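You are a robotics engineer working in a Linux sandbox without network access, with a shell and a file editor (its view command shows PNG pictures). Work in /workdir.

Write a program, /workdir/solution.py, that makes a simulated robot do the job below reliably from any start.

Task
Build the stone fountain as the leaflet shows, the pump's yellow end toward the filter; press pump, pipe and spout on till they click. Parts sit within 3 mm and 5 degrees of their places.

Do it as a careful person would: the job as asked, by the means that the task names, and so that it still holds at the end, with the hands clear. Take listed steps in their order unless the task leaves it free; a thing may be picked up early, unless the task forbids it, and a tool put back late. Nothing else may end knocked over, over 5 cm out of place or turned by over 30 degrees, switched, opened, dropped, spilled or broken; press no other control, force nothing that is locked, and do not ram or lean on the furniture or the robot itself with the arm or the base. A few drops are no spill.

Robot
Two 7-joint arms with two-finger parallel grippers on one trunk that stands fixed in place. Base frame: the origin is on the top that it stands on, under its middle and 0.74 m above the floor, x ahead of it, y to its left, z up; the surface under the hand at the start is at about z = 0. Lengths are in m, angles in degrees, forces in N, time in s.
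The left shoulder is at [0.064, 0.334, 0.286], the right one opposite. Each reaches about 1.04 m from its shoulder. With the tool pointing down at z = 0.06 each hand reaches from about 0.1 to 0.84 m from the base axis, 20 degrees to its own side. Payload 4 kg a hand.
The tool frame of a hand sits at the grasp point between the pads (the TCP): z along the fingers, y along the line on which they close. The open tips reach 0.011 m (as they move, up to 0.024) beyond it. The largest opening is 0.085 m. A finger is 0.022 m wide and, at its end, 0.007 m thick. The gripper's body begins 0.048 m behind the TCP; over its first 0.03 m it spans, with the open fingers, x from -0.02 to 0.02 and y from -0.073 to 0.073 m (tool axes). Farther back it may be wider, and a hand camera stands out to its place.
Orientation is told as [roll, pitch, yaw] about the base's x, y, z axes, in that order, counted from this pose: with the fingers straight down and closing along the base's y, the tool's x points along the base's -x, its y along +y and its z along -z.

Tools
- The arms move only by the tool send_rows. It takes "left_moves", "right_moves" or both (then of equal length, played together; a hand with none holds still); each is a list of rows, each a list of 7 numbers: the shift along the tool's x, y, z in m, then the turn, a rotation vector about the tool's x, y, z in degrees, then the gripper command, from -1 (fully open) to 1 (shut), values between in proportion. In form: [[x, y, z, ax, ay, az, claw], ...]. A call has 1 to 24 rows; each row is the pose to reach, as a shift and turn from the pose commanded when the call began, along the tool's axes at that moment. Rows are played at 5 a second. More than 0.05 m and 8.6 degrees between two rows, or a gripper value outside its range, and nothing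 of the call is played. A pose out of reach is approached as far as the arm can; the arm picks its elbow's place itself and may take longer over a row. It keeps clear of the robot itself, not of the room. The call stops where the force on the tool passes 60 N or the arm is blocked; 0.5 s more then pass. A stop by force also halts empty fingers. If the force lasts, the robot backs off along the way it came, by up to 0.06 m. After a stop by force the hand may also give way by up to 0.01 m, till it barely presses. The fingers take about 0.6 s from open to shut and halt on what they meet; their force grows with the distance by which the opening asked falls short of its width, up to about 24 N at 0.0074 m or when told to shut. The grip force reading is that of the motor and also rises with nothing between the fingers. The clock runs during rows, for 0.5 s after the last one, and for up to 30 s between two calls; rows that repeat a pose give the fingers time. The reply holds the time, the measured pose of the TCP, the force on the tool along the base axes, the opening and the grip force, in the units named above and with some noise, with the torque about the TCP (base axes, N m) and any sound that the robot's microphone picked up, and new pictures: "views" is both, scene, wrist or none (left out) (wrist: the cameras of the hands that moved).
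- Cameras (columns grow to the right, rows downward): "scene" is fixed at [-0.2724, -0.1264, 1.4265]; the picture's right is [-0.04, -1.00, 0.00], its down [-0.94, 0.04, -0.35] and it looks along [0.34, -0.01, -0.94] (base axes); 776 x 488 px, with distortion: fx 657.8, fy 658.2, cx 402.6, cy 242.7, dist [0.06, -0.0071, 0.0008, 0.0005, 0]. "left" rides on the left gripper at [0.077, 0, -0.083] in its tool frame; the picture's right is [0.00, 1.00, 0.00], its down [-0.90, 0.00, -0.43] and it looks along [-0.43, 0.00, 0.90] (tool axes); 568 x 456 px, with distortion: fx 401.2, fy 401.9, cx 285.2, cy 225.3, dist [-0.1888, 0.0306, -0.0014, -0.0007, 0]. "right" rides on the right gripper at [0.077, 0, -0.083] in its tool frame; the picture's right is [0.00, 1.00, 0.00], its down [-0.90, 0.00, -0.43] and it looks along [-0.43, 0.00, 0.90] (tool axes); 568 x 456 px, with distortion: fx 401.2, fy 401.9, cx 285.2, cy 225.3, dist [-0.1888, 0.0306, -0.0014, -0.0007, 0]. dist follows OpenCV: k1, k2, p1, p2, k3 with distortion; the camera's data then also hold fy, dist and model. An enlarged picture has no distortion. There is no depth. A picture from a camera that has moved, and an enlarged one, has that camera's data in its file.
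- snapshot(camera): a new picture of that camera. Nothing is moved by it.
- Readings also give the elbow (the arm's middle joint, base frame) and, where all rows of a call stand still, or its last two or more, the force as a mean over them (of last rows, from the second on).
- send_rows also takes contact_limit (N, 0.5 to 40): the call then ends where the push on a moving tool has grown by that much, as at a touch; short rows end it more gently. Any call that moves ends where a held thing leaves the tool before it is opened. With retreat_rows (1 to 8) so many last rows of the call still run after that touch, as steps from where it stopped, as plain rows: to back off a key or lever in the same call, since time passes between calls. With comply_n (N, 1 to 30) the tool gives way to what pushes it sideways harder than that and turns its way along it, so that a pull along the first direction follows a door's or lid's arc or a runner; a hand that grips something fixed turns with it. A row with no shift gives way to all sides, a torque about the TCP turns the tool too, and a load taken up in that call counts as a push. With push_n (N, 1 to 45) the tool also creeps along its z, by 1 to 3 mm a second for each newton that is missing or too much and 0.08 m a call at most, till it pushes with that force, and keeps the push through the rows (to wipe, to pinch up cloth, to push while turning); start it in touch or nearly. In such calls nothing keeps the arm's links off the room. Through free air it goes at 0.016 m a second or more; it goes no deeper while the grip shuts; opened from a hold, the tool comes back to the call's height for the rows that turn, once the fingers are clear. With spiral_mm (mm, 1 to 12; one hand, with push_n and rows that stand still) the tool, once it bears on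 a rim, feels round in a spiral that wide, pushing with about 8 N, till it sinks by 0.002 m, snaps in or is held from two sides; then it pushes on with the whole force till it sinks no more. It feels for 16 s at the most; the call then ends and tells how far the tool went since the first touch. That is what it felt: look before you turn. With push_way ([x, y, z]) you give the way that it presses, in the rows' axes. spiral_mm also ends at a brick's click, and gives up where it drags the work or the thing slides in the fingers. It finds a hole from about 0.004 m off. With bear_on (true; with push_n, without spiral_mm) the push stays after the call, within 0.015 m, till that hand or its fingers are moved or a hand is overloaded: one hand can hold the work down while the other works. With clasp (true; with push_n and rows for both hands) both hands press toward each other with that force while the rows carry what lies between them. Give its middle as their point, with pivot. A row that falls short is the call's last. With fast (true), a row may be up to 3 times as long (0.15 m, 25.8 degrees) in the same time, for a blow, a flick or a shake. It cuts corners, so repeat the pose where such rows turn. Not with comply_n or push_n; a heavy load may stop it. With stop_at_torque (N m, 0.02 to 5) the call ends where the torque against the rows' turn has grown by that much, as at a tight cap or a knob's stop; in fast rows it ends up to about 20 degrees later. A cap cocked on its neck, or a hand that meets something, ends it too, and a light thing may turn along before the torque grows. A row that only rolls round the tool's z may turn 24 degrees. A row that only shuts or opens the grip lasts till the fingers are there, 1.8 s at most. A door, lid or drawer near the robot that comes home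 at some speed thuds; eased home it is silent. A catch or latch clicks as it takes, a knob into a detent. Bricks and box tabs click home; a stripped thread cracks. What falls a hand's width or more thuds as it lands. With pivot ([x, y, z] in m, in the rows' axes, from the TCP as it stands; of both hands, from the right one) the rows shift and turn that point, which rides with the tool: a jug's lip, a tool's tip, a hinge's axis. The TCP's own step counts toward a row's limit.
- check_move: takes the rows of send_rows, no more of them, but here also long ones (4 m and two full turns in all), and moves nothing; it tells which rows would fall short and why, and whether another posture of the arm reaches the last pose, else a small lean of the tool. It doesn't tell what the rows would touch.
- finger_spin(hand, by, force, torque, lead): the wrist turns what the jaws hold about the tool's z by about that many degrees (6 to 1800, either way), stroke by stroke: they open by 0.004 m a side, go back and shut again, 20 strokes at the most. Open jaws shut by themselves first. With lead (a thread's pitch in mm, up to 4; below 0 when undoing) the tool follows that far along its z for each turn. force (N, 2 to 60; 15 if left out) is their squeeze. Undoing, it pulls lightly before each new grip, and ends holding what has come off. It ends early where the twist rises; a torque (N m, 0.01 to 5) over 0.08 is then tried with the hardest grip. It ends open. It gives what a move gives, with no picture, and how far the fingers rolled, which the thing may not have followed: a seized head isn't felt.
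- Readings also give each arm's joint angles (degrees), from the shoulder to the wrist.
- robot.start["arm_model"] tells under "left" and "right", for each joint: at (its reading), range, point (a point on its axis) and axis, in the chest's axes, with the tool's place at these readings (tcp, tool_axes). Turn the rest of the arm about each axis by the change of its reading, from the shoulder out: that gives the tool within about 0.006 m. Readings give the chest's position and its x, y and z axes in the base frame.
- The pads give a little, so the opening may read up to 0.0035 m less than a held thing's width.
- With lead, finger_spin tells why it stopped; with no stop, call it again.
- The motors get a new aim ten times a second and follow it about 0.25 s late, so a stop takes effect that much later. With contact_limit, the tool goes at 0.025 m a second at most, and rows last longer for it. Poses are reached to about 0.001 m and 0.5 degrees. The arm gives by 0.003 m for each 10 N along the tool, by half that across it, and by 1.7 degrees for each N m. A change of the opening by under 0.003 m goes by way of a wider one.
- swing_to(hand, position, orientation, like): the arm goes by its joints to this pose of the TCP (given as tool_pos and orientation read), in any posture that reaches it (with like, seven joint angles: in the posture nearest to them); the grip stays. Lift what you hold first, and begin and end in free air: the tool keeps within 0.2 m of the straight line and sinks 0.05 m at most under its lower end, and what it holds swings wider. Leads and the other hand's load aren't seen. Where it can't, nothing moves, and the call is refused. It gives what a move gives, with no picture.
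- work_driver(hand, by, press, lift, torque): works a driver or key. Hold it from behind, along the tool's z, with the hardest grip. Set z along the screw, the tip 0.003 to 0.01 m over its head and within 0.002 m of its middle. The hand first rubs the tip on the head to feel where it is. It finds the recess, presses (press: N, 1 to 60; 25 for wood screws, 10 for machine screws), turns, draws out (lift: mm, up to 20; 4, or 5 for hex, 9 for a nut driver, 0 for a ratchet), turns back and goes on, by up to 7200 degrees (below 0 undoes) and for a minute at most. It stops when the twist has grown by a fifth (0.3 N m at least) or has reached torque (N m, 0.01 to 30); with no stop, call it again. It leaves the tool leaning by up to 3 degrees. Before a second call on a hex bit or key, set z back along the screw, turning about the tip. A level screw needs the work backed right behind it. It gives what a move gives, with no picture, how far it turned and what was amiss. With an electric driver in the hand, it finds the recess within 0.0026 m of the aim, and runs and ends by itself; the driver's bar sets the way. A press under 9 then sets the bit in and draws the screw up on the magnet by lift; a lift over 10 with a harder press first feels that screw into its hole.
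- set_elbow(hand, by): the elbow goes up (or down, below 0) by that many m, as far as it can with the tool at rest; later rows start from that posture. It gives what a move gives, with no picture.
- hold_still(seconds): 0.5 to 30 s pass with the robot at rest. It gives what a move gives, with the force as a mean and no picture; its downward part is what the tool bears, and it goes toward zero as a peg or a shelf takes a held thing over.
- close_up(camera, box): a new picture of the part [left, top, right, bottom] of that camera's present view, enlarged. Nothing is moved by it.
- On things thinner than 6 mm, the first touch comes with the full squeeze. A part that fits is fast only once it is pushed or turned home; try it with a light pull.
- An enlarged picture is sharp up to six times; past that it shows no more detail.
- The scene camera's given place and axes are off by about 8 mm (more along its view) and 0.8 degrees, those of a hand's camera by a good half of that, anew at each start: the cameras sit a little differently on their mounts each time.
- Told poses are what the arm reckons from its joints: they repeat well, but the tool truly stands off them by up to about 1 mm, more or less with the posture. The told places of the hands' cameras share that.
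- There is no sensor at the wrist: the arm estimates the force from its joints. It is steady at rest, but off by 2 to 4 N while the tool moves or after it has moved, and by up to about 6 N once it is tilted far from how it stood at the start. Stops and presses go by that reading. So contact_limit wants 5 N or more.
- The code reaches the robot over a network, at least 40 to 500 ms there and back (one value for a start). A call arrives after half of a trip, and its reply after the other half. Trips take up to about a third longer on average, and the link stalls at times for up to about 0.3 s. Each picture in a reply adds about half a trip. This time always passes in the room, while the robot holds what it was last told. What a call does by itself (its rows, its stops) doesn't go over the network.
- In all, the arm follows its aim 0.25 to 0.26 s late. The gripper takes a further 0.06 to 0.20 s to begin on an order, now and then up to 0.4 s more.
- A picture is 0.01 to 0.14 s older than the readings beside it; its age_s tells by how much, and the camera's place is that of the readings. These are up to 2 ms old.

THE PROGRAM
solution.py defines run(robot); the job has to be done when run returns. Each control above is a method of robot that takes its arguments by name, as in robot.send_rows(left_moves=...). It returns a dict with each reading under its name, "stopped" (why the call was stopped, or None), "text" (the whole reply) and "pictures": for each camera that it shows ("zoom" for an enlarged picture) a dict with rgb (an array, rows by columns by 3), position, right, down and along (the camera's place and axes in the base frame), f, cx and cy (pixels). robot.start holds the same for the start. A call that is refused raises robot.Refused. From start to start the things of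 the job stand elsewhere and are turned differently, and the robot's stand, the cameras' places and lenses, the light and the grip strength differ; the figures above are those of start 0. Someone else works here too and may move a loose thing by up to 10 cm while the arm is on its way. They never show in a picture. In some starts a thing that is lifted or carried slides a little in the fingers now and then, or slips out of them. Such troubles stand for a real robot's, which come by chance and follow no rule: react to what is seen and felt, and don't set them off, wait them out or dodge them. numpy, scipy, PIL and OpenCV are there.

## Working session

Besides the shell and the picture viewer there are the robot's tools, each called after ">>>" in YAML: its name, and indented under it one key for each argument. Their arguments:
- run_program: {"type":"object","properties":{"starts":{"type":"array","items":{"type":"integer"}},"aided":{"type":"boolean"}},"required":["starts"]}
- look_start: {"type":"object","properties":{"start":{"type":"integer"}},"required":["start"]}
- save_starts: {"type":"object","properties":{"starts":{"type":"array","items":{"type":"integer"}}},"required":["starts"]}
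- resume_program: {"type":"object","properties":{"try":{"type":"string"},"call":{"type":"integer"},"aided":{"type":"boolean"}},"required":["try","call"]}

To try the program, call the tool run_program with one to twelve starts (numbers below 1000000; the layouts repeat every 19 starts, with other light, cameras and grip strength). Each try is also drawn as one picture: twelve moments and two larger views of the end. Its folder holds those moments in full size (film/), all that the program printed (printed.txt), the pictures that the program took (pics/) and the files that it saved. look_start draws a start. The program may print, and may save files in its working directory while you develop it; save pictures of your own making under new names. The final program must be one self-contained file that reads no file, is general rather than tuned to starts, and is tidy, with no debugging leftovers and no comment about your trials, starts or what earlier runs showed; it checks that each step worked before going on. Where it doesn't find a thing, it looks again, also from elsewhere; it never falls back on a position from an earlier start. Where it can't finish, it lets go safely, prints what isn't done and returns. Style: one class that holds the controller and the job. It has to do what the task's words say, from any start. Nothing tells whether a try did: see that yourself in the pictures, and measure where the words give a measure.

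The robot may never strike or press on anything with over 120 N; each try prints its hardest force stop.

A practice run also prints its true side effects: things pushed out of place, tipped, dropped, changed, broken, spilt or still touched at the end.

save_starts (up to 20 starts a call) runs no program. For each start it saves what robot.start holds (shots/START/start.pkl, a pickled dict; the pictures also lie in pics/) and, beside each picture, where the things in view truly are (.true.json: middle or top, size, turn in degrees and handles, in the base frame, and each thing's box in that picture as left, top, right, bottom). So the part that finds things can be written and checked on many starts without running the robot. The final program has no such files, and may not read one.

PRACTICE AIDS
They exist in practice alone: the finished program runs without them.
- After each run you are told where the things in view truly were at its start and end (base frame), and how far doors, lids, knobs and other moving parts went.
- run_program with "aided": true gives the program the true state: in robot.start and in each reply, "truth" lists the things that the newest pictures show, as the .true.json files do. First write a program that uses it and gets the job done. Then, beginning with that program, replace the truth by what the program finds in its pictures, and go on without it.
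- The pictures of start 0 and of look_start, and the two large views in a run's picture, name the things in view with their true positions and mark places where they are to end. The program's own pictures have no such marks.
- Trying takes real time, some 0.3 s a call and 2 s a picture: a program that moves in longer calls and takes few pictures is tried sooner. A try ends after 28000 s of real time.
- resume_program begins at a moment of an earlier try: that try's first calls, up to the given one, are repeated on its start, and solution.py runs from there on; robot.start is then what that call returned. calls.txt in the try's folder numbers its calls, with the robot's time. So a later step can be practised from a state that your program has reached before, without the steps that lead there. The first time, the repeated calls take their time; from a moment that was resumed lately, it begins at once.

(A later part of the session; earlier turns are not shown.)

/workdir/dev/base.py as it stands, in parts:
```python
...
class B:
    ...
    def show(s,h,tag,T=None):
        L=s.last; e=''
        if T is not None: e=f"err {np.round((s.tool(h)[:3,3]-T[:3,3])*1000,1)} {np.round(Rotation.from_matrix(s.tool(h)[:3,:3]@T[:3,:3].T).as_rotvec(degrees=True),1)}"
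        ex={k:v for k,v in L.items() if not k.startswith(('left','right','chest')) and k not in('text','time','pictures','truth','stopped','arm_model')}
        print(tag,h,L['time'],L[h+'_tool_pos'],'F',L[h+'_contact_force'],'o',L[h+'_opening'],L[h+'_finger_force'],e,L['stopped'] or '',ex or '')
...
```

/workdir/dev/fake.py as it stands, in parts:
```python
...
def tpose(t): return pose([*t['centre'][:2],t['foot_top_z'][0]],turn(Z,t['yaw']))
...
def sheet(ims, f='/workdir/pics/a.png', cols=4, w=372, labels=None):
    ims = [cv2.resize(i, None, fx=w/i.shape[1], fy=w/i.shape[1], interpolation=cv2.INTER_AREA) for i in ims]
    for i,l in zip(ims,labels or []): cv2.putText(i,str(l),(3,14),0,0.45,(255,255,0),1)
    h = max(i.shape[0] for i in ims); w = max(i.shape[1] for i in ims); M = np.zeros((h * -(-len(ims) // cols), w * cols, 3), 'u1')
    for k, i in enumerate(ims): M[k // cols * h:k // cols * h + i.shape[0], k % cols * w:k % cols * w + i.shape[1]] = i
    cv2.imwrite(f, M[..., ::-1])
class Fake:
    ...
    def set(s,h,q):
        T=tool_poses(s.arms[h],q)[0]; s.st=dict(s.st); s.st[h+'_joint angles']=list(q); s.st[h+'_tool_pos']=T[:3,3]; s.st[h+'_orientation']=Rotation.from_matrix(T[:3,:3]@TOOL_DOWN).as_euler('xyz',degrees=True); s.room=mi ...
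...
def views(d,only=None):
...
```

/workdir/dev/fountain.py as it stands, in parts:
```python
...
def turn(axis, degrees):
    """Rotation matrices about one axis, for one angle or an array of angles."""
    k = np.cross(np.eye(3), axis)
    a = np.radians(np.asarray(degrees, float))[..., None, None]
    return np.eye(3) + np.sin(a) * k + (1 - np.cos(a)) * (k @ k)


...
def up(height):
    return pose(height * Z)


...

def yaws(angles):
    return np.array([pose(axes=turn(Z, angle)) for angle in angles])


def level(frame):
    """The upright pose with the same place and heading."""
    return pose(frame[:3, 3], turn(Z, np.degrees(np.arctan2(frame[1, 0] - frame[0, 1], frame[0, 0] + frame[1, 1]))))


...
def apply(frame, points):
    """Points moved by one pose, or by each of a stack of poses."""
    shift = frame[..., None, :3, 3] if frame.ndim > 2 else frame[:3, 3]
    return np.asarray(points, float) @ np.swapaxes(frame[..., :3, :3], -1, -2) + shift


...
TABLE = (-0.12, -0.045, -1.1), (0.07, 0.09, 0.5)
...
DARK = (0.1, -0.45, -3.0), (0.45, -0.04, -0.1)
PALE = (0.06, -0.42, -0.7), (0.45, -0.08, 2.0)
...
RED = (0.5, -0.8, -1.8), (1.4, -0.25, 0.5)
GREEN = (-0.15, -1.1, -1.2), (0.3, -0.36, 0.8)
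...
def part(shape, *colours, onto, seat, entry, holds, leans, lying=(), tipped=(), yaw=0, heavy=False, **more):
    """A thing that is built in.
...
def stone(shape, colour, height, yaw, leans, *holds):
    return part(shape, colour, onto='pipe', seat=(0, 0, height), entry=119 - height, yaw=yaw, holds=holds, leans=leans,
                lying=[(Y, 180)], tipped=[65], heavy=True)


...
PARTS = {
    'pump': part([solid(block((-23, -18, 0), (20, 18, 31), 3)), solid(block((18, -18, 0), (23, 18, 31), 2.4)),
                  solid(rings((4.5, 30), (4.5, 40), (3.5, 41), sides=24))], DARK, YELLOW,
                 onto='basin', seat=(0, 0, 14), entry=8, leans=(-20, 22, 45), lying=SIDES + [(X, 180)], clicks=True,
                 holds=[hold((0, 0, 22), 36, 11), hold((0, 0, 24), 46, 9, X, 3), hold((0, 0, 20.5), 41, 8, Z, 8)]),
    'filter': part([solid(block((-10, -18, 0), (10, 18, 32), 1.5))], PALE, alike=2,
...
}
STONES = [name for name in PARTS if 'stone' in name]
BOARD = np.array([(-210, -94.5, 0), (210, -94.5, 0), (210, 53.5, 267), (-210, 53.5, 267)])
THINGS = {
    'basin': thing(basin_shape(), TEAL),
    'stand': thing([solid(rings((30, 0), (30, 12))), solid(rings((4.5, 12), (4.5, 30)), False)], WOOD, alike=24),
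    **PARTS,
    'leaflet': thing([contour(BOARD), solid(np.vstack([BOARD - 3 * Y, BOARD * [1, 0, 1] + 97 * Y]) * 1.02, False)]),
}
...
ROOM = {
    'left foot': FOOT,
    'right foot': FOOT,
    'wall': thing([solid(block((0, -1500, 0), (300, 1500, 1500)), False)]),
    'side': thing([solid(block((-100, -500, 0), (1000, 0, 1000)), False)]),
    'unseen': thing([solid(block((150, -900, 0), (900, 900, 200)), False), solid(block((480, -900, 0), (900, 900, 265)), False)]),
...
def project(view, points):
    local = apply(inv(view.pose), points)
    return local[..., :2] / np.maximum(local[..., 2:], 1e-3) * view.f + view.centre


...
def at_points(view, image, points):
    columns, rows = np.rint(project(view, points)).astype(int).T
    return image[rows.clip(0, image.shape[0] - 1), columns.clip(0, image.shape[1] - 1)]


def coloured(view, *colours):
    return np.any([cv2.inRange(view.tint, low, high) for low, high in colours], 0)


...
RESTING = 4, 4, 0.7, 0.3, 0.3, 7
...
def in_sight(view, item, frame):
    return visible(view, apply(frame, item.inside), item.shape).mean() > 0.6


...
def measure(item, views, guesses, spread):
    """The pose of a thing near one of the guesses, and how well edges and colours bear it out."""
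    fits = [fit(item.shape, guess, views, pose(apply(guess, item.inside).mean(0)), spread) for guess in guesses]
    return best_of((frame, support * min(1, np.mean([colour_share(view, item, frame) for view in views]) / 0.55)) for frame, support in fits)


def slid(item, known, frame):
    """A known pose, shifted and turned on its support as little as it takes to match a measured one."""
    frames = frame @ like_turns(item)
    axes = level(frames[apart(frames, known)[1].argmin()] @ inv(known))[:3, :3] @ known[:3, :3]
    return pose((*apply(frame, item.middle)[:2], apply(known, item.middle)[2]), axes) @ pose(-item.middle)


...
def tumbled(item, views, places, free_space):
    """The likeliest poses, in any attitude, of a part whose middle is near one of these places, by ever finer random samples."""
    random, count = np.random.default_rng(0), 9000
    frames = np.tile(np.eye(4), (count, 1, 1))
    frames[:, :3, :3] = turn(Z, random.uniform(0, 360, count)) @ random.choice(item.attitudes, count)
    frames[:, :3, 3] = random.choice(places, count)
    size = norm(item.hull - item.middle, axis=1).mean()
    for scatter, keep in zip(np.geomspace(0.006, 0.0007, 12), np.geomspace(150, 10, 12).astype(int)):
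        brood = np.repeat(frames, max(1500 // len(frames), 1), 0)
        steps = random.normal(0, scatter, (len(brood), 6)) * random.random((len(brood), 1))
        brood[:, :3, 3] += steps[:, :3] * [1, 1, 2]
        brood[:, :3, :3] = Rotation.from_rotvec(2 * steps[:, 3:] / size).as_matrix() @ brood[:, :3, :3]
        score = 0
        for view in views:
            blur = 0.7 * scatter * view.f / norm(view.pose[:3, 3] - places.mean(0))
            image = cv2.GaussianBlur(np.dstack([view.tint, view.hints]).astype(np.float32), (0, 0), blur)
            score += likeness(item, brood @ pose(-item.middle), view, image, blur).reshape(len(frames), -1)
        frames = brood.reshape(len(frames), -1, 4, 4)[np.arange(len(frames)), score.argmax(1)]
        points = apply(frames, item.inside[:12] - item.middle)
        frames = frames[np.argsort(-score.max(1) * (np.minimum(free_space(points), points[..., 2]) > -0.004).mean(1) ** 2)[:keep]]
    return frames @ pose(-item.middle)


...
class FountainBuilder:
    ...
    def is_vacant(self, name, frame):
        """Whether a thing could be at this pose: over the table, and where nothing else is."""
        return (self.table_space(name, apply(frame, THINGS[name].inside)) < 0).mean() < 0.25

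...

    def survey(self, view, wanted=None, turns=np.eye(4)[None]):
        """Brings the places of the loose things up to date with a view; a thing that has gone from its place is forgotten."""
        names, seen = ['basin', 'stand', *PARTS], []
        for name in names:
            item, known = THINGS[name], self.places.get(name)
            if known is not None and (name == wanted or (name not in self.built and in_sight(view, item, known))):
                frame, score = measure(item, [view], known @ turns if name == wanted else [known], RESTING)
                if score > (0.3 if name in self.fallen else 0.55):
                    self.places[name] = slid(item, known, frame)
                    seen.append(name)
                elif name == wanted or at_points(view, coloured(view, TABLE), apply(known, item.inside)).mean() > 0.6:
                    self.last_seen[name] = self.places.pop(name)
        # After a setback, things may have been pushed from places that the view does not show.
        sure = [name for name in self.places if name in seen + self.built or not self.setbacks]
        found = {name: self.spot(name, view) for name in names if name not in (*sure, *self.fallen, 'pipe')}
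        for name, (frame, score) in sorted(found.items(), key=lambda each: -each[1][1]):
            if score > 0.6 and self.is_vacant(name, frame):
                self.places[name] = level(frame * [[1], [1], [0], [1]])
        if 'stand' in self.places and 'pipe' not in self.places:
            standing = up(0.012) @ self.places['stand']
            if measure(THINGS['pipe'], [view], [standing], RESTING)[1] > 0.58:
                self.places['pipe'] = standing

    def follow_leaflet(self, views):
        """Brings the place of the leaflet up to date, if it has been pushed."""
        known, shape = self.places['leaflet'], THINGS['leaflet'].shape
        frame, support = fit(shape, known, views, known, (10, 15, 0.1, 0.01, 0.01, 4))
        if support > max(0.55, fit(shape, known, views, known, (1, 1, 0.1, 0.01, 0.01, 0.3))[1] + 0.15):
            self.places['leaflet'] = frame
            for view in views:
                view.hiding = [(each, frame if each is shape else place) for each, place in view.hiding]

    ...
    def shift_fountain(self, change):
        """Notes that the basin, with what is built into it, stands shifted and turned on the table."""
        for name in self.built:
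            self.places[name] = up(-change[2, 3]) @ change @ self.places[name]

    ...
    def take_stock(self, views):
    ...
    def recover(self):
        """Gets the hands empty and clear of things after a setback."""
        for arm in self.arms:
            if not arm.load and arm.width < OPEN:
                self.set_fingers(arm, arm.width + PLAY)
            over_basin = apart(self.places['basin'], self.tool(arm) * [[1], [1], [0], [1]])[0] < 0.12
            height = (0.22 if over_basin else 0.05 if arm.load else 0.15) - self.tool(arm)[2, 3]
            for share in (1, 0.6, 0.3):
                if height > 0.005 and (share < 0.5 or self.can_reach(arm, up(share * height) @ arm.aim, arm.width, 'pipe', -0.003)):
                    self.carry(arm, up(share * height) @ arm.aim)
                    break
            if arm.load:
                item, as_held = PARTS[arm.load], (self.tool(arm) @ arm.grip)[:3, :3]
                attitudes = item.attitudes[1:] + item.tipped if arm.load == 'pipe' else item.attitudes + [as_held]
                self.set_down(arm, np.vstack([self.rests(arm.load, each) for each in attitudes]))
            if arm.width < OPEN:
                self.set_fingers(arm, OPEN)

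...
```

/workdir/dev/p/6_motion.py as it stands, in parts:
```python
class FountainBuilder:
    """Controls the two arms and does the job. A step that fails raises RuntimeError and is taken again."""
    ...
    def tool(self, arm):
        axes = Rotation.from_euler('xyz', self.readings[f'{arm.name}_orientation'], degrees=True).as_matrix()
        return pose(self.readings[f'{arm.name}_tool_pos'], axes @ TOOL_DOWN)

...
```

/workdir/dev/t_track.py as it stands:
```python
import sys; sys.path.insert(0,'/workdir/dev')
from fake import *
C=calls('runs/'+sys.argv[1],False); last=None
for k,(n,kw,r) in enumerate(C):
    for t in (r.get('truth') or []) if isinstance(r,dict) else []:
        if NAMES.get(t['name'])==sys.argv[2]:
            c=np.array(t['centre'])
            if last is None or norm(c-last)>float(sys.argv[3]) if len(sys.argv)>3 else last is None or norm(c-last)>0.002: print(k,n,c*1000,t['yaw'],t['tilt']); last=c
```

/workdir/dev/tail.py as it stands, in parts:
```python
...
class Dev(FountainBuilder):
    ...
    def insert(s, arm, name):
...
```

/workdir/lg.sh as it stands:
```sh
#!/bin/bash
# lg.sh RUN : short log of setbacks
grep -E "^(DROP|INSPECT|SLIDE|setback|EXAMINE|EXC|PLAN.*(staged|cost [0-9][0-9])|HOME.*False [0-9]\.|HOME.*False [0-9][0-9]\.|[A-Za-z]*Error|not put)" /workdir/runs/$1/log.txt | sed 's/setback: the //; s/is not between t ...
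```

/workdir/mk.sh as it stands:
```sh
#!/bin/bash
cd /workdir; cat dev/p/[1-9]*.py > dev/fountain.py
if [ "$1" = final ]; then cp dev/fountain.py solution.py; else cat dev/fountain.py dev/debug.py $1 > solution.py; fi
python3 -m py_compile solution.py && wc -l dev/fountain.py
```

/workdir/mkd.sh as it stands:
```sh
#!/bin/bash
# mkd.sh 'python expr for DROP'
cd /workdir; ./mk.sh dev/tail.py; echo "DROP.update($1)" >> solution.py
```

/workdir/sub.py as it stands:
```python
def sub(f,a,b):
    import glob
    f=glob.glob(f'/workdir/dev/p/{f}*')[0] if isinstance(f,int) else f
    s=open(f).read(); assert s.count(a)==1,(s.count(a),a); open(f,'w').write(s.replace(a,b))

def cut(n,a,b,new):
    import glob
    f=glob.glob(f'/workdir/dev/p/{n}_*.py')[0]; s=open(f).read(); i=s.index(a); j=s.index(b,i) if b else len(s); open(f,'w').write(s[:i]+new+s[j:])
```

View /workdir/pics/a.png

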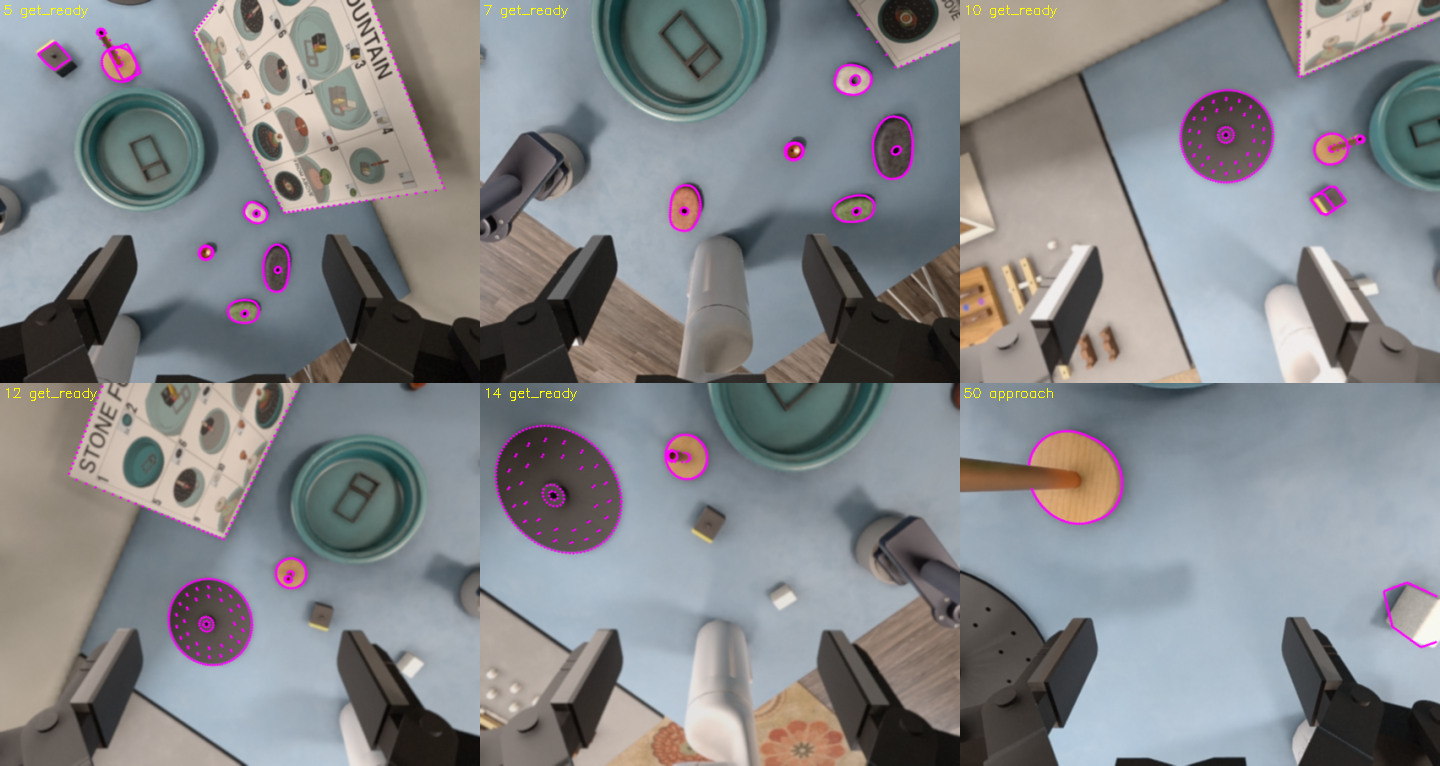

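```bash
cd /workdir; python3 - <<'E'
import sys; sys.path.insert(0,'/workdir')
from sub import sub, cut
cut(7,'    def survey(self','    def follow_leaflet','''    def discover(self, names, views):
        """Gives each of these things the place that the views bear out best and that no other thing has taken."""
        found, names = [(name, *self.spot(name, view)) for name in names for view in views if name != 'pipe'], set(names)
        for name, frame, score in sorted(found, key=lambda each: -each[2]):
            if name in names and score > 0.6 and self.is_vacant(name, frame):
                self.places[name] = level(on_table(frame))
                names.remove(name)
        if 'stand' in self.places and 'pipe' not in self.places:
            standing = up(0.012) @ self.places['stand']
            if any(measure(THINGS['pipe'], [view], [standing], RESTING)[1] > 0.58 for view in views):
                self.places['pipe'] = standing

    def survey(self, view, wanted=None, turns=np.eye(4)[None]):
        """Brings the places of the loose things up to date with a view; a thing that has gone from its place is forgotten."""
        seen = []
        for name in LOOSE:
            item, known = THINGS[name], self.places.get(name)
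            if known is not None and (name == wanted or (name not in self.built and in_sight(view, item, known))):
                frame, score = measure(item, [view], known @ turns if name == wanted else [known], RESTING)
                if score > (0.3 if name in self.fallen else 0.55):
                    self.places[name] = slid(item, known, frame)
                    seen.append(name)
                elif name == wanted or at_points(view, coloured(view, TABLE), apply(known, item.inside)).mean() > 0.6:
                    self.last_seen[name] = self.places.pop(name)
        # After a setback, things may have been pushed from places that the view does not show.
        sure = [name for name in self.places if name in seen + self.built or not self.setbacks]
        self.discover([name for name in LOOSE if name not in (*sure, *self.fallen)], [view])

''')
sub(7,'''        for view in views:
            view.hiding += [(THINGS[name].shape, frame) for name, frame in self.places.items() if name not in ROOM]
            self.survey(view)
''','''        for view in views:
            view.hiding.append((THINGS['leaflet'].shape, leaflet))
        self.discover(LOOSE, views)
        for view in views:
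            view.hiding += [(THINGS[name].shape, frame) for name, frame in self.places.items() if name in LOOSE]
            self.survey(view)
''')
sub(2,"STONES = [name for name in PARTS if 'stone' in name]\n","STONES = [name for name in PARTS if 'stone' in name]\nLOOSE = ['basin', 'stand', *PARTS]\n")
sub(1,'def yaws(angles):','''def on_table(frame):
    return up(-frame[2, 3]) @ frame


def yaws(angles):''')
sub(8,"self.tool(arm) * [[1], [1], [0], [1]]","on_table(self.tool(arm))")
sub(7,"self.places[name] = up(-change[2, 3]) @ change @ self.places[name]","self.places[name] = on_table(change) @ self.places[name]")
E
./mk.sh dev/tail.py; cat > dev/t_stock.py <<'E'
import sys,glob,re,time; sys.path.insert(0,'/workdir/dev')
from fake import *
for d in sys.argv[1:]:
    V,F=views(d,['get_ready']); vs=list(V.values()); T={}
    for v in vs: T.update(v.truth)
    b=FountainBuilder(Fake(int(d.split('start')[1])%19%9)); S=[]; sp=b.spot
    def spot(n,v):
        r=sp(n,v)
        if r[0] is not None and n in T: S.append((n,r[1],norm(r[0][:2,3]-T[n]['centre'][:2])<0.015))
        return r
    b.spot=spot; t=time.time(); b.take_stock(vs); o=[]
    for n in LOOSE:
        if n not in b.places: o.append('MISSING '+n); continue
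        if n not in T: continue
        f=b.places[n]; a=360/THINGS[n].alike; e=norm(f[:2,3]-T[n]['centre'][:2])*1000; y=(np.degrees(np.arctan2(f[1,0],f[0,0]))-T[n]['yaw']+a/2)%a-a/2
        if e>6 or abs(y)>8: o.append(f'{n} {e:.0f}mm {y:.0f}')
    print(d[5:],f'{time.time()-t:.0f}s',o,'false',[(n,round(float(s),2)) for n,s,ok in S if not ok and s>.55],'weak',[(n,round(float(m),2)) for n in LOOSE if n!='pipe' and (m:=max([s for k,s,ok in S if k==n and ok],default=0))<.75],flush=True)
E
python3 dev/t_stock.py runs/038* runs/037* runs/036* runs/035* runs/034_start38
```

```text
1783 dev/fountain.py
038_start46 13s ['MISSING filter'] false [('filter', 0.69), ('filter', 0.59), ('spout', 0.55)] weak [('filter', 0.45)]
038_start57 13s [] false [('white stone', 0.56)] weak []
038_start58 12s [] false [('pump', 0.63), ('filter', 0.65), ('red stone', 0.63)] weak []
038_start59 12s ['MISSING filter', 'black stone 2mm -173'] false [('spout', 0.67)] weak [('filter', 0.32)]
038_start60 12s [] false [('filter', 0.64)] weak []
038_start61 12s [] false [('filter', 0.56), ('filter', 0.62), ('spout', 0.61)] weak [('cover', 0.74)]
038_start62 13s [] false [('filter', 0.69), ('filter', 0.56), ('filter', 0.56), ('white stone', 0.56)] weak [('basin', 0.72), ('filter', 0.67), ('cover', 0.68)]
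038_start63 12s [] false [('white stone', 0.62)] weak [('cover', 0.72)]
037_start44 12s [] false [('spout', 0.6)] weak [('cover', 0.7)]
037_start45 12s [] false [('filter', 0.57), ('spout', 0.57)] weak [('basin', 0.73), ('filter', 0.74), ('cover', 0.75)]
036_start40 12s ['MISSING filter'] false [('spout', 0.76)] weak [('filter', 0.45)]
036_start41 13s [] false [('stand', 0.72)] weak []
036_start42 12s [] false [('filter', 0.56), ('filter', 0.68), ('filter', 0.59), ('filter', 0.64)] weak []
036_start43 12s [] false [('filter', 0.56), ('filter', 0.68), ('filter', 0.56)] weak [('cover', 0.71)]
035_start27 13s [] false [('filter', 0.58), ('filter', 0.55)] weak []
035_start39 11s [] false [('filter', 0.68), ('filter', 0.58), ('spout', 0.6)] weak [('cover', 0.61)]
034_start38 13s [] false [('pump', 0.59)] weak []
```

```bash
cd /workdir; cat > /tmp/f.py <<'E'
import sys; sys.path.insert(0,'/workdir/dev')
from fake import *
ims=[];lab=[]
for d in sys.argv[2:]:
    n=sys.argv[1]; V,F=views(d,['get_ready']); vs=list(V.values()); T={}
    for v in vs: T.update(v.truth)
    P=tpose(T[n]); item=THINGS[n]
    for v in vs:
        if in_sight(v,item,P):
            u=project(v,apply(P,item.middle)).astype(int); im=np.pad(v.rgb.clip(0,255).astype('u1'),((40,40),(40,40),(0,0)))[u[1]:u[1]+80,u[0]:u[0]+80]
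            m=np.pad(coloured(v,*item.colours),40)[u[1]:u[1]+80,u[0]:u[0]+80]
            ims.append(cv2.resize(np.hstack([im,np.dstack([m*255]*3).astype('u1')]),None,fx=3,fy=3,interpolation=0)); f,s=measure(item,[v],[P],RESTING); lab.append(f'{d[-2:]} v{v.n} {s:.2f}')
            t=at_points(v,v.tint,apply(f,item.inside)); print(lab[-1],np.percentile(t,[10,50,90],axis=0).T.tolist().__repr__()[:0],*np.percentile(t,[10,50,90],axis=0).T,v.table)
sheet(ims,cols=4,w=360,labels=lab)
E
python3 /tmp/f.py filter runs/038_start46 runs/038_start59 runs/036_start40 runs/038_start62
```

```text
46 v3 0.76  [0.05 0.19 0.23] [-0.2  -0.16 -0.09] [-0.64  0.36  0.54] [-0.14  0.09  4.78]
46 v5 0.62  [0.1  0.2  0.23] [-0.21 -0.19 -0.09] [-0.47  0.36  0.51] [-0.14  0.09  4.89]
46 v7 0.76  [0.06 0.21 0.24] [-0.21 -0.2  -0.12] [-0.52  0.4   0.51] [-0.14  0.09  4.83]
46 v12 0.83  [0.1  0.21 0.24] [-0.21 -0.18 -0.12] [-0.55  0.33  0.48] [-0.15  0.11  4.74]
46 v14 0.81  [0.1  0.19 0.24] [-0.21 -0.18 -0.13] [-0.56  0.23  0.49] [-0.15  0.11  4.75]
59 v14 0.71  [0.09 0.13 0.14] [-0.12 -0.09 -0.06] [-0.31  0.3   0.47] [-0.14  0.04  5.1 ]
40 v19 0.81  [0.12 0.18 0.22] [-0.2  -0.16 -0.11] [-0.29  0.35  0.49] [-0.13  0.1   4.81]
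62 v14 0.67  [0.1  0.12 0.15] [-0.14 -0.13 -0.09] [-0.12  0.24  0.46] [-0.1   0.07  4.96]
```

View /workdir/pics/a.png

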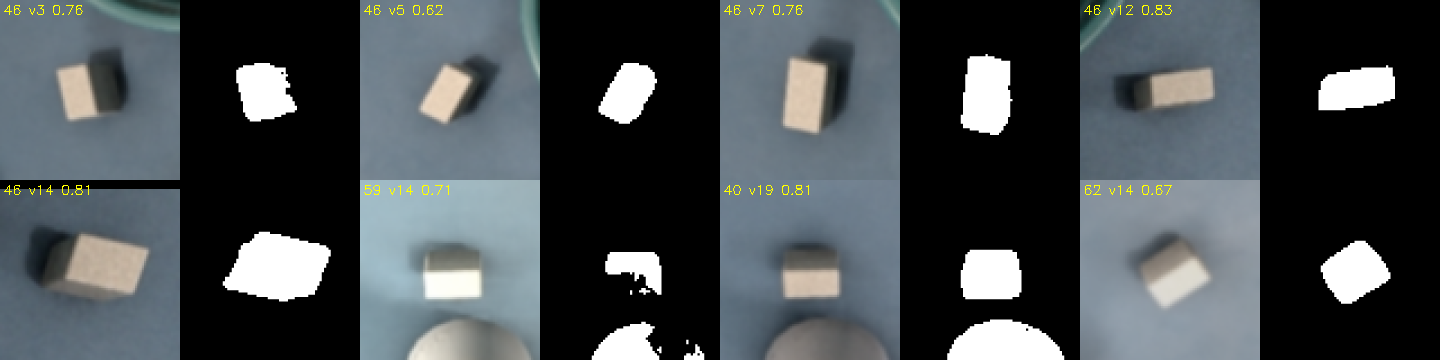

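```bash
cd /workdir; python3 - <<'E'
import sys; sys.path.insert(0,'/workdir')
from sub import sub, cut
sub(7,"turn(Z, np.arange(0, 180 / item.alike, 7.5))","turn(Z, np.arange(0, min(180, 360 / item.alike), 7.5))")
sub(2,"PAPER = ","GLARE = (0.075, -0.1, 0.25), (0.3, -0.01, 2.0)  # pale things that are overexposed\nPAPER = ")
sub(2,"1.5))], PALE, alike=2","1.5))], PALE, GLARE, alike=2")
sub(2,"def stone(shape, colour, height, yaw, leans, *holds):\n    return part(shape, colour,","def stone(shape, colours, height, yaw, leans, *holds):\n    return part(shape, *colours,")
sub(2," DARK, 26, 0,"," [DARK], 26, 0,"); sub(2," RED, 49,"," [RED], 49,"); sub(2," GREEN, 70.3,"," [GREEN], 70.3,"); sub(2," PALE, 90,"," [PALE, GLARE], 90,")
E
./mk.sh dev/tail.py; python3 dev/t_stock.py runs/038* runs/037* runs/036* runs/035* runs/034_start38 runs/029*
```

```text
1784 dev/fountain.py
038_start46 14s [] false [('spout', 0.56)] weak []
038_start57 14s [] false [('white stone', 0.56)] weak []
038_start58 13s [] false [('pump', 0.63), ('filter', 0.65), ('filter', 0.6), ('red stone', 0.63)] weak []
038_start59 13s ['black stone 2mm -173'] false [('spout', 0.67)] weak [('filter', 0.71), ('cover', 0.74)]
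038_start60 13s [] false [('filter', 0.64)] weak []
038_start61 13s [] false [('filter', 0.56), ('filter', 0.57), ('spout', 0.61)] weak [('cover', 0.74)]
038_start62 12s [] false [('filter', 0.69), ('filter', 0.57), ('filter', 0.55), ('white stone', 0.56)] weak [('basin', 0.72), ('filter', 0.67), ('cover', 0.68)]
038_start63 11s [] false [('white stone', 0.62)] weak [('cover', 0.72)]
037_start44 12s [] false [('spout', 0.6)] weak [('cover', 0.7)]
037_start45 13s [] false [('spout', 0.57)] weak [('basin', 0.73), ('filter', 0.74), ('cover', 0.75)]
036_start40 13s [] false [('spout', 0.76)] weak []
036_start41 14s [] false [('stand', 0.72)] weak []
036_start42 12s [] false [('filter', 0.56), ('filter', 0.68), ('filter', 0.59), ('filter', 0.63), ('filter', 0.59)] weak []
036_start43 12s [] false [('filter', 0.56), ('filter', 0.68)] weak [('cover', 0.71)]
035_start27 14s [] false [] weak []
035_start39 11s [] false [('filter', 0.68), ('filter', 0.62), ('spout', 0.6)] weak [('cover', 0.61)]
034_start38 12s [] false [('pump', 0.59)] weak []
029_start19 13s [] false [('white stone', 0.59)] weak []
029_start20 10s [] false [('filter', 0.66), ('filter', 0.69), ('spout', 0.65)] weak [('cover', 0.74)]
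029_start23 10s [] false [('filter', 0.69), ('filter', 0.6), ('filter', 0.67), ('spout', 0.66)] weak []
029_start24 12s [] false [('filter', 0.56), ('filter', 0.68), ('filter', 0.63), ('filter', 0.65), ('white stone', 0.6)] weak [('basin', 0.75), ('filter', 0.74)]
```

```bash
cd /workdir; ./mkd.sh '{**{n: 0.3 for n in PARTS}, "calls": 1200}'; df -h /workdir | tail -1
```

```text
1784 dev/fountain.py
/dev/vda        252G  7.8G   74G  10% /
```

>>> run_program:
  starts: [64,65,76,77,78,79]
  aided: true

```text
start 64: the program ran to its end; ended at 573 s after 348 calls; force stops 0; side effects: none; picture: runs/039_start64/film.png
truly, at the start (base frame, m): fountain basin middle [0.379, -0.08, 0.032], turned -91.0 degrees; filter block middle [0.138, 0.206, 0.016], turned 77.0 degrees; basin cover middle [0.496, 0.278, 0.01], turned -18.0 degrees; large black stone middle [0.368, -0.335, 0.012], turned -115.0 degrees; red stone middle [0.176, -0.272, 0.011], turned -45.0 degrees; green stone middle [0.203, -0.437, 0.01], turned -111.0 degrees; small white stone middle [0.466, -0.252, 0.009], turned 162.0 degrees; cordless pump middle [0.217, 0.049, 0.021], turned -142.0 degrees; copper pipe middle [0.299, 0.109, 0.071], turned 95.0 degrees; copper spout middle [0.452, -0.354, 0.012], turned 147.0 degrees; peg stand middle [0.299, 0.109, 0.015], turned 95.0 degrees; leaflet middle [0.615, -0.141, 0.133], turned -92.0 degrees
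truly, at the end (base frame, m): fountain basin middle [0.338, -0.114, 0.032], turned -90.0 degrees; basin cover middle [0.338, -0.114, 0.062], turned -90.0 degrees; large black stone middle [0.338, -0.113, 0.083], turned -90.0 degrees; red stone middle [0.339, -0.112, 0.105], turned -64.0 degrees; green stone middle [0.338, -0.115, 0.125], turned -109.0 degrees; small white stone middle [0.338, -0.114, 0.144], turned -79.0 degrees; copper pipe middle [0.338, -0.114, 0.105], turned 59.0 degrees; copper spout middle [0.338, -0.114, 0.167], turned -173.0 degrees
built; 9; cpu 90; pump fell; basin is not where it was; the fountain is built

start 65: the program ran to its end; ended at 843 s after 454 calls; force stops 0; side effects: fountain cover was dropped, not set down; fountain red was dropped, not set down; fountain black was dropped, not set down; picture: runs/039_start65/film.png
truly, at the start (base frame, m): fountain basin middle [0.364, -0.086, 0.032], turned -86.0 degrees; filter block middle [0.193, -0.063, 0.016], turned -56.0 degrees; basin cover middle [0.409, 0.269, 0.01], turned 13.0 degrees; large black stone middle [0.334, -0.528, 0.012], turned -107.0 degrees; red stone middle [0.185, -0.292, 0.011], turned -44.0 degrees; green stone middle [0.302, -0.268, 0.01], turned -127.0 degrees; small white stone middle [0.444, -0.261, 0.009], turned -178.0 degrees; cordless pump middle [0.157, -0.173, 0.021], turned -5.0 degrees; copper pipe middle [0.351, 0.09, 0.071], turned 98.0 degrees; copper spout middle [0.292, -0.349, 0.012], turned 65.0 degrees; leaflet middle [0.63, -0.254, 0.133], turned -89.0 degrees; peg stand middle [0.351, 0.09, 0.015], turned 98.0 degrees
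truly, at the end (base frame, m): fountain basin middle [0.364, -0.086, 0.032], turned -86.0 degrees; basin cover middle [0.364, -0.086, 0.062], turned -146.0 degrees; large black stone middle [0.364, -0.085, 0.083], turned -84.0 degrees; red stone middle [0.365, -0.084, 0.105], turned -61.0 degrees; green stone middle [0.364, -0.086, 0.125], turned -106.0 degrees; small white stone middle [0.364, -0.086, 0.144], turned -75.0 degrees; copper pipe middle [0.364, -0.086, 0.105], turned 104.0 degrees; copper spout middle [0.364, -0.086, 0.167], turned 51.0 degrees
built; 9; cpu 150; cover fell; black stone fell; red stone fell; right arm has no clear way; right arm has no clear way; right arm has no clear way; the fountain is built

start 76: the program ran to its end; ended at 1419 s after 696 calls; force stops 0; side effects: none; picture: runs/039_start76/film.png
truly, at the start (base frame, m): fountain basin middle [0.26, -0.185, 0.032], turned -91.0 degrees; filter block middle [0.104, -0.087, 0.016], turned 53.0 degrees; basin cover middle [0.293, 0.24, 0.01], turned -62.0 degrees; large black stone middle [0.246, -0.602, 0.012], turned 10.0 degrees; red stone middle [0.226, -0.359, 0.011], turned 25.0 degrees; green stone middle [0.02, -0.46, 0.01], turned -84.0 degrees; small white stone middle [0.344, -0.408, 0.009], turned -116.0 degrees; cordless pump middle [0.127, -0.014, 0.021], turned -163.0 degrees; copper pipe middle [0.268, -0.008, 0.071], turned 109.0 degrees; copper spout middle [0.356, -0.016, 0.012], turned 2.0 degrees; leaflet middle [0.498, -0.189, 0.133], turned -91.0 degrees; peg stand middle [0.268, -0.008, 0.015], turned 109.0 degrees
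truly, at the end (base frame, m): fountain basin middle [0.26, -0.184, 0.032], turned -91.0 degrees; basin cover middle [0.259, -0.185, 0.062], turned -30.0 degrees; large black stone middle [0.26, -0.185, 0.083], turned -91.0 degrees; red stone middle [0.261, -0.184, 0.105], turned -65.0 degrees; green stone middle [0.26, -0.186, 0.125], turned -110.0 degrees; small white stone middle [0.26, -0.186, 0.144], turned -80.0 degrees; copper pipe middle [0.26, -0.184, 0.105], turned -18.0 degrees; copper spout middle [0.26, -0.184, 0.167], turned -46.0 degrees
solution.py:1448: RuntimeWarning: Mean of empty slice.
  room = np.exp(np.minimum(np.concatenate(gaps, 2), 0.005) / 0.005).mean((1, 2))
  ret = um.true_divide(
built; 9; cpu 245; filter fell; pipe fell; pipe does not go home; black stone fell; white stone fell; the fountain is built

start 77: the program ran to its end; ended at 704 s after 413 calls; force stops 0; side effects: none; picture: runs/039_start77/film.png
truly, at the start (base frame, m): fountain basin middle [0.386, -0.081, 0.032], turned -93.0 degrees; filter block middle [0.256, 0.203, 0.016], turned -91.0 degrees; basin cover middle [0.53, 0.273, 0.01], turned 81.0 degrees; large black stone middle [0.476, -0.465, 0.012], turned -77.0 degrees; red stone middle [0.085, -0.207, 0.011], turned -111.0 degrees; green stone middle [0.253, -0.308, 0.01], turned 113.0 degrees; small white stone middle [0.219, -0.424, 0.009], turned 44.0 degrees; cordless pump middle [0.141, 0.235, 0.021], turned 8.0 degrees; copper pipe middle [0.363, 0.121, 0.071], turned 62.0 degrees; copper spout middle [0.356, -0.363, 0.012], turned -139.0 degrees; peg stand middle [0.363, 0.121, 0.015], turned 62.0 degrees; leaflet middle [0.626, -0.128, 0.133], turned -88.0 degrees
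truly, at the end (base frame, m): fountain basin middle [0.386, -0.081, 0.032], turned -93.0 degrees; basin cover middle [0.386, -0.081, 0.062], turned 87.0 degrees; large black stone middle [0.387, -0.081, 0.083], turned -91.0 degrees; red stone middle [0.387, -0.08, 0.105], turned -66.0 degrees; green stone middle [0.386, -0.081, 0.125], turned -111.0 degrees; small white stone middle [0.386, -0.082, 0.144], turned -83.0 degrees; copper pipe middle [0.386, -0.081, 0.105], turned 24.0 degrees; copper spout middle [0.386, -0.081, 0.167], turned -123.0 degrees
built; 9; cpu 134; pipe fell; cover fell; white stone fell; the fountain is built

start 78: the program ran to its end; ended at 2678 s after 906 calls; force stops 0; side effects: none; picture: runs/039_start78/film.png
truly, at the start (base frame, m): fountain basin middle [0.375, 0.03, 0.032], turned -89.0 degrees; filter block middle [0.13, 0.274, 0.016], turned 137.0 degrees; basin cover middle [0.407, 0.386, 0.01], turned -164.0 degrees; large black stone middle [0.384, -0.212, 0.012], turned -18.0 degrees; red stone middle [0.158, -0.023, 0.011], turned -11.0 degrees; green stone middle [0.432, -0.354, 0.01], turned 9.0 degrees; small white stone middle [0.064, -0.204, 0.009], turned -8.0 degrees; cordless pump middle [0.505, 0.215, 0.021], turned -133.0 degrees; copper pipe middle [0.366, 0.196, 0.071], turned 89.0 degrees; copper spout middle [0.474, -0.189, 0.012], turned -3.0 degrees; leaflet middle [0.627, -0.058, 0.133], turned -91.0 degrees; peg stand middle [0.366, 0.196, 0.015], turned 89.0 degrees
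truly, at the end (base frame, m): fountain basin middle [0.375, 0.03, 0.032], turned -89.0 degrees; basin cover middle [0.376, 0.03, 0.062], turned -149.0 degrees; large black stone middle [0.376, 0.03, 0.083], turned -89.0 degrees; red stone middle [0.376, 0.031, 0.105], turned -64.0 degrees; green stone middle [0.375, 0.029, 0.125], turned -108.0 degrees; small white stone middle [0.375, 0.03, 0.144], turned -80.0 degrees; cordless pump middle [0.375, 0.03, 0.035], turned -89.0 degrees; copper pipe middle [0.375, 0.03, 0.105], turned 93.0 degrees; copper spout middle [0.485, 0.06, 0.012], turned 100.0 degrees
built; 8; cpu 1327; filter fell; green stone is not where the hand went; fingers are not round the white stone; spout fell; setback: no hand gets at the spout; setback: no hand gets at the spout; setback: no hand gets at the spout; setback: no hand gets at the spout; setback: no hand gets at the spout; setback: no hand gets at the spout; setback: no hand gets at the spout; setback: no hand gets at the spout

start 79: the program ran to its end; ended at 2300 s after 1202 calls; force stops 0; side effects: fountain white on the floor; picture: runs/039_start79/film.png
truly, at the start (base frame, m): fountain basin middle [0.347, -0.19, 0.032], turned -90.0 degrees; filter block middle [0.165, -0.124, 0.016], turned 6.0 degrees; basin cover middle [0.262, 0.192, 0.01], turned -108.0 degrees; large black stone middle [0.422, -0.532, 0.012], turned -51.0 degrees; red stone middle [0.295, -0.389, 0.011], turned -4.0 degrees; green stone middle [0.142, -0.471, 0.01], turned 55.0 degrees; small white stone middle [0.18, -0.252, 0.009], turned -126.0 degrees; cordless pump middle [0.523, 0.082, 0.021], turned 30.0 degrees; copper pipe middle [0.325, -0.007, 0.071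], turned 96.0 degrees; copper spout middle [0.447, -0.034, 0.012], turned 98.0 degrees; leaflet middle [0.621, -0.24, 0.133], turned -90.0 degrees; peg stand middle [0.325, -0.007, 0.015], turned 96.0 degrees
truly, at the end (base frame, m): fountain basin middle [0.347, -0.187, 0.032], turned -90.0 degrees; basin cover middle [0.347, -0.187, 0.062], turned -30.0 degrees; large black stone middle [0.348, -0.188, 0.083], turned -90.0 degrees; red stone middle [0.348, -0.188, 0.105], turned -64.0 degrees; green stone middle [0.347, -0.19, 0.125], turned -109.0 degrees; cordless pump middle [0.347, -0.187, 0.036], turned -90.0 degrees; copper pipe middle [0.347, -0.188, 0.106], turned 104.0 degrees; copper spout middle [0.447, -0.034, 0.012], turned 98.0 degrees; mallet cradle middle [0.162, 0.565, 0.014], turned -90.0 degrees; pin cap middle [0.277, 0.565, 0.008], turned 90.0 degrees; pin cap middle [0.329, 0.565, 0.008], turned 90.0 degrees; pin cap middle [0.251, 0.615, 0.008], turned 90.0 degrees; mallet cradle middle [0.162, 0.62, 0.014], turned -90.0 degrees; pin cap middle [0.303, 0.615, 0.008], turned 90.0 degrees; pin cap middle [0.381, 0.565, 0.008], turned 90.0 degrees; pin cap middle [0.355, 0.615, 0.008], turned 90.0 degrees
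built; 7; cpu 457; pipe fell; red stone fell; red stone cannot be put there as it is held; red stone fell; white stone fell; white stone is not to be found; white stone is not to be found; white stone is not to be found; white stone is not to be found; white stone is not to be found; green stone fell; if s.robot.n > DROP.get('calls', 1500): raise SystemError('too many calls')
```

```bash
cd /workdir; for r in 64 65 76 78 79; do echo "== $r"; ./lg.sh 039_start$r 26 | grep -v INSPECT; done; python3 dev/t_track.py 039_start64 basin; python3 dev/t_track.py 039_start79 "white stone" | tail -5
```

```text
== 64
DROP pump [0.27 0.01 0.15]
pump fell
EXAMINE 39 pump [0.26 0.01 0.01] 0.86 err [-1.75 -0.08 -1.12] yaw -0.6 tilt 0.1/0 foot 0.0
basin is not where it was
PLAN red stone right cost 11.2 lean 50 direct w52 [   3.   45.   36.  135.  -35.   67. -158.] 0.1s
== 65
DROP cover [ 0.39 -0.04  0.25]
cover fell
EXAMINE 136 cover [0.45 0.07 0.01] 0.80 err [-0.46 -0.21 -1.25] yaw 0.2 tilt 24.6/24 foot -0.012
DROP black stone [ 0.37 -0.16  0.21]
black stone fell
EXAMINE 203 black stone [ 0.36 -0.09  0.  ] 0.72 err [ 0.15 -0.51  0.91] yaw 0.1 tilt 3.8/5 foot 0.062
HOME black stone False 60.5mm 4.0deg err [ 0.15 -0.51  0.91] yaw 0.1 tilt 3.8/5 foot 0.062
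DROP red stone [ 0.33 -0.12  0.37]
red stone fell
EXAMINE 260 red stone [ 0.36 -0.09  0.  ] 0.00 
EXAMINE 274 red stone [ 0.1  -0.21  0.01] 0.90 err [ 0.59  0.11 -0.71] yaw 0.5 tilt 179.9/180 foot 0.0
PLAN red stone left cost 20.8 lean -13 staged w52 [ 65.  43. -37.  98.  48.  42. 120.] 3.0s
right arm has no clear way
PLAN red stone left cost 20.6 lean -13 staged w52 [ 65.  43. -37.  98.  48.  42. 120.] 3.3s
right arm has no clear way
PLAN red stone left cost 22.8 lean -13 staged w52 [ 65.  43. -37.  98.  48.  42. 120.] 3.3s
right arm has no clear way
PLAN red stone left cost 22.3 lean -13 staged w52 [ 65.  43. -37.  98.  48.  42. 120.] 3.0s
PLAN red stone left cost 16.7 lean -41 staged w52 [26. 46.  0. 98. 40. 65. 34.] 1.4s
EXAMINE 329 red stone [0.36 0.32 0.01] 0.87 err [-0.81  0.37 -1.24] yaw -0.1 tilt 0.1/0 foot 0.0
== 76
DROP filter [ 0.19 -0.18  0.12]
filter fell
EXAMINE 66 filter [ 0.26 -0.18  0.  ] 0.94 err [-1.13  0.11  1.22] yaw -0.1 tilt 0.3/0 foot 0.014
HOME filter False 83.3mm 17.5deg err [-1.13  0.11  1.22] yaw -0.1 tilt 0.3/0 foot 0.014
PLAN filter left cost 12.7 lean 15 staged w20 [ 68.  46.   0.  75. -12.  69. 135.] 3.1s
DROP pipe [ 0.27 -0.03  0.21]
pipe fell
EXAMINE 141 pipe [ 0.37 -0.05  0.01] 0.92 err [-1.3  -0.56  0.39] yaw -0.2 tilt 90.0/90 foot -0.002
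pipe does not go home
PLAN pipe right cost 12.5 lean 29 staged w12 [55. 60. -0. 55. -5. 37.  9.] 24.6s
DROP black stone [ 0.26 -0.3   0.19]
black stone fell
EXAMINE 337 black stone [ 0.26 -0.31  0.01] 0.56 err [0.23 1.3  5.  ] yaw 179.3 tilt 116.9/91 foot -0.007
EXAMINE 344 black stone [ 0.26 -0.18  0.  ] 0.57 err [ 1.54  6.69 30.37] yaw -11.3 tilt 113.9/91 foot -0.007
EXAMINE 351 black stone [ 0.26 -0.26  0.19] 0.74 err [ 0.24  1.04 -0.38] yaw 179.8 tilt 88.2/91 foot -0.007
PLAN black stone none: staged slide
SLIDE/REMOVAL black stone None
SLIDE 351 black stone [ 255.56 -315.33   27.26] [-88.17   5.64  -8.24] r 0.13100935042977394
EXAMINE 368 black stone [ 0.22 -0.33  0.03] 0.76 err [-1.14 -0.38  1.1 ] yaw 0.3 tilt 143.5/143 foot -0.006
PLAN black stone none: staged slide
SLIDE/REMOVAL black stone None
SLIDE 368 black stone [ 257.22 -312.96   33.34] [-143.64   -3.31  164.34] r 0.1286021676414245
EXAMINE 383 black stone [ 0.28 -0.35  0.02] 0.77 err [-0.66  0.36 -0.03] yaw 0.3 tilt 153.1/151 foot -0.006
PLAN black stone none: staged slide
SLIDE/REMOVAL black stone None
== 78
DROP filter [0.28 0.06 0.23]
filter fell
EXAMINE 69 filter [0.38 0.03 0.  ] 0.05 err [ 126.1  -158.21  149.42] yaw 18.5 tilt 0.0/180 foot 0.0
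EXAMINE 76 filter [0.31 0.05 0.22] 0.00 err [107.3  -33.4   98.05] yaw 12.3 tilt 0.7/180 foot 0.0
EXAMINE 85 filter [0.28 0.21 0.01] 0.85 err [ 0.22 -0.36 -0.93] yaw -0.3 tilt 0.2/180 foot 0.0
green stone is not where the hand went
PLAN white stone left cost 10.2 lean 36 direct w40 [ 70.  50.   0.  81. -38.  66. 129.] 0.3s
fingers are not round the white stone
PLAN white stone right cost 16.4 lean 57 direct w40 [ -5.  53. -32. 137.  -6.  46. 151.] 0.3s
DROP spout [ 0.46 -0.12  0.14]
spout fell
EXAMINE 337 spout [0.38 0.03 0.  ] 0.00 err [-95.84 -51.95 106.76] yaw 5.5 tilt 71.5/72 foot -0.006
EXAMINE 344 spout [ 0.44 -0.08  0.13] 0.00 err [-86.15 -51.6  100.8 ] yaw 3.8 tilt 71.5/72 foot -0.006
EXAMINE 371 spout [0.37 0.2  0.  ] 0.00 err [-121.29  121.15    3.53] yaw -5.9 tilt 71.9/72 foot -0.006
EXAMINE 378 spout [ 0.38 -0.11  0.  ] 0.00 
EXAMINE 385 spout [ 0.5  -0.04  0.  ] 0.50 err [-3.52  3.72 -1.06] yaw 3.9 tilt 71.9/72 foot -0.006
EXAMINE 392 spout [0.49 0.1  0.  ] 0.45 err [-1.83  1.69  1.36] yaw -3.8 tilt 71.9/72 foot -0.006
EXAMINE 399 spout [0.25 0.1  0.  ] 0.00 
EXAMINE 406 spout [ 0.26 -0.04  0.  ] 0.00 
PLAN spout none: staged slide
SLIDE/REMOVAL spout None
SLIDE 406 spout [472.04  69.43   7.35] [  0.08  71.94 -31.08] r 0.10468791223954484
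setback: no hand gets at the spout
EXAMINE 418 spout [0.38 0.03 0.  ] 0.00 err [-123.83   -4.26  106.02] yaw 5.5 tilt 179.6/72 foot -0.006
== 79
DROP pipe [ 0.3  -0.05  0.22]
pipe fell
EXAMINE 103 pipe [ 0.3  -0.03  0.01] 0.90 err [0.74 0.76 0.75] yaw -1.8 tilt 0.2/0 foot 0.0
DROP red stone [ 0.31 -0.3   0.18]
red stone fell
EXAMINE 220 red stone [ 0.1  -0.41  0.01] 0.91 err [-0.04 -0.57 -0.08] yaw -0.8 tilt 0.1/0 foot 0.0
PLAN red stone right cost 10.4 lean 43 direct w52 [ -29.   41.   40.  134.  -17.   58. -150.] 0.1s
red stone cannot be put there as it is held
red stone fell
EXAMINE 263 red stone [0.5  0.15 0.01] 0.89 err [ 0.38 -0.06 -0.92] yaw -0.9 tilt 0.2/0 foot 0.0
DROP white stone [ 0.23 -0.2   0.19]
white stone fell
EXAMINE 362 white stone [ 0.35 -0.19  0.  ] 0.00 err [438.5  197.65 786.46] yaw 112.3 tilt 158.2/0 foot -0.74
EXAMINE 369 white stone [ 0.27 -0.2   0.19] 0.00 err [402.49 154.09 789.15] yaw -26.5 tilt 99.6/0 foot -0.74
EXAMINE 396 white stone [ 0.32 -0.01  0.  ] 0.00 err [483.6  326.51 730.4 ] yaw -27.3 tilt 92.6/0 foot -0.74
EXAMINE 403 white stone [ 0.35 -0.33  0.  ] 0.43 err [444.93  62.61 790.21] yaw -135.1 tilt 97.1/0 foot -0.74
EXAMINE 410 white stone [ 0.47 -0.26  0.  ] 0.23 err [492.51  75.67 848.77] yaw 51.8 tilt 106.0/0 foot -0.74
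EXAMINE 417 white stone [ 0.47 -0.12  0.  ] 0.00 err [505.66 212.64 790.77] yaw 25.5 tilt 116.9/0 foot -0.74
EXAMINE 426 white stone [ 0.23 -0.12  0.  ] 0.00 err [440.16 295.35 818.62] yaw -41.7 tilt 108.7/0 foot -0.74
EXAMINE 433 white stone [ 0.23 -0.26  0.  ] 0.00 err [248.77   5.67 807.98] yaw 128.3 tilt 92.5/0 foot -0.74
white stone is not to be found
EXAMINE 441 white stone [ 0.35 -0.19  0.  ] 0.00 err [409.89 154.34 789.29] yaw 155.7 tilt 180.0/0 foot -0.74
EXAMINE 448 white stone [ 0.27 -0.2   0.19] 0.00 
EXAMINE 472 white stone [ 0.33 -0.01  0.  ] 0.00 err [573.39 208.42 804.63] yaw -150.4 tilt 102.3/0 foot -0.74
EXAMINE 482 white stone [ 0.35 -0.33  0.  ] 0.03 err [580.12  58.44 868.86] yaw 124.0 tilt 119.6/0 foot -0.74
0 start [379. -80.  32.] -91.0 0
40 swing_to [ 338. -114.   32.] -90.0 0
348 swing_to [ 205. -206.  166.] -104.0 0
349 swing_to [ 229. -207.  176.] -100.0 0
350 send_rows [-70. -38.  25.] -47.0 89
351 send_rows [-126. -357. -718.] 161.0 44
352 send_rows [-139. -330. -731.] 107.0 0
```

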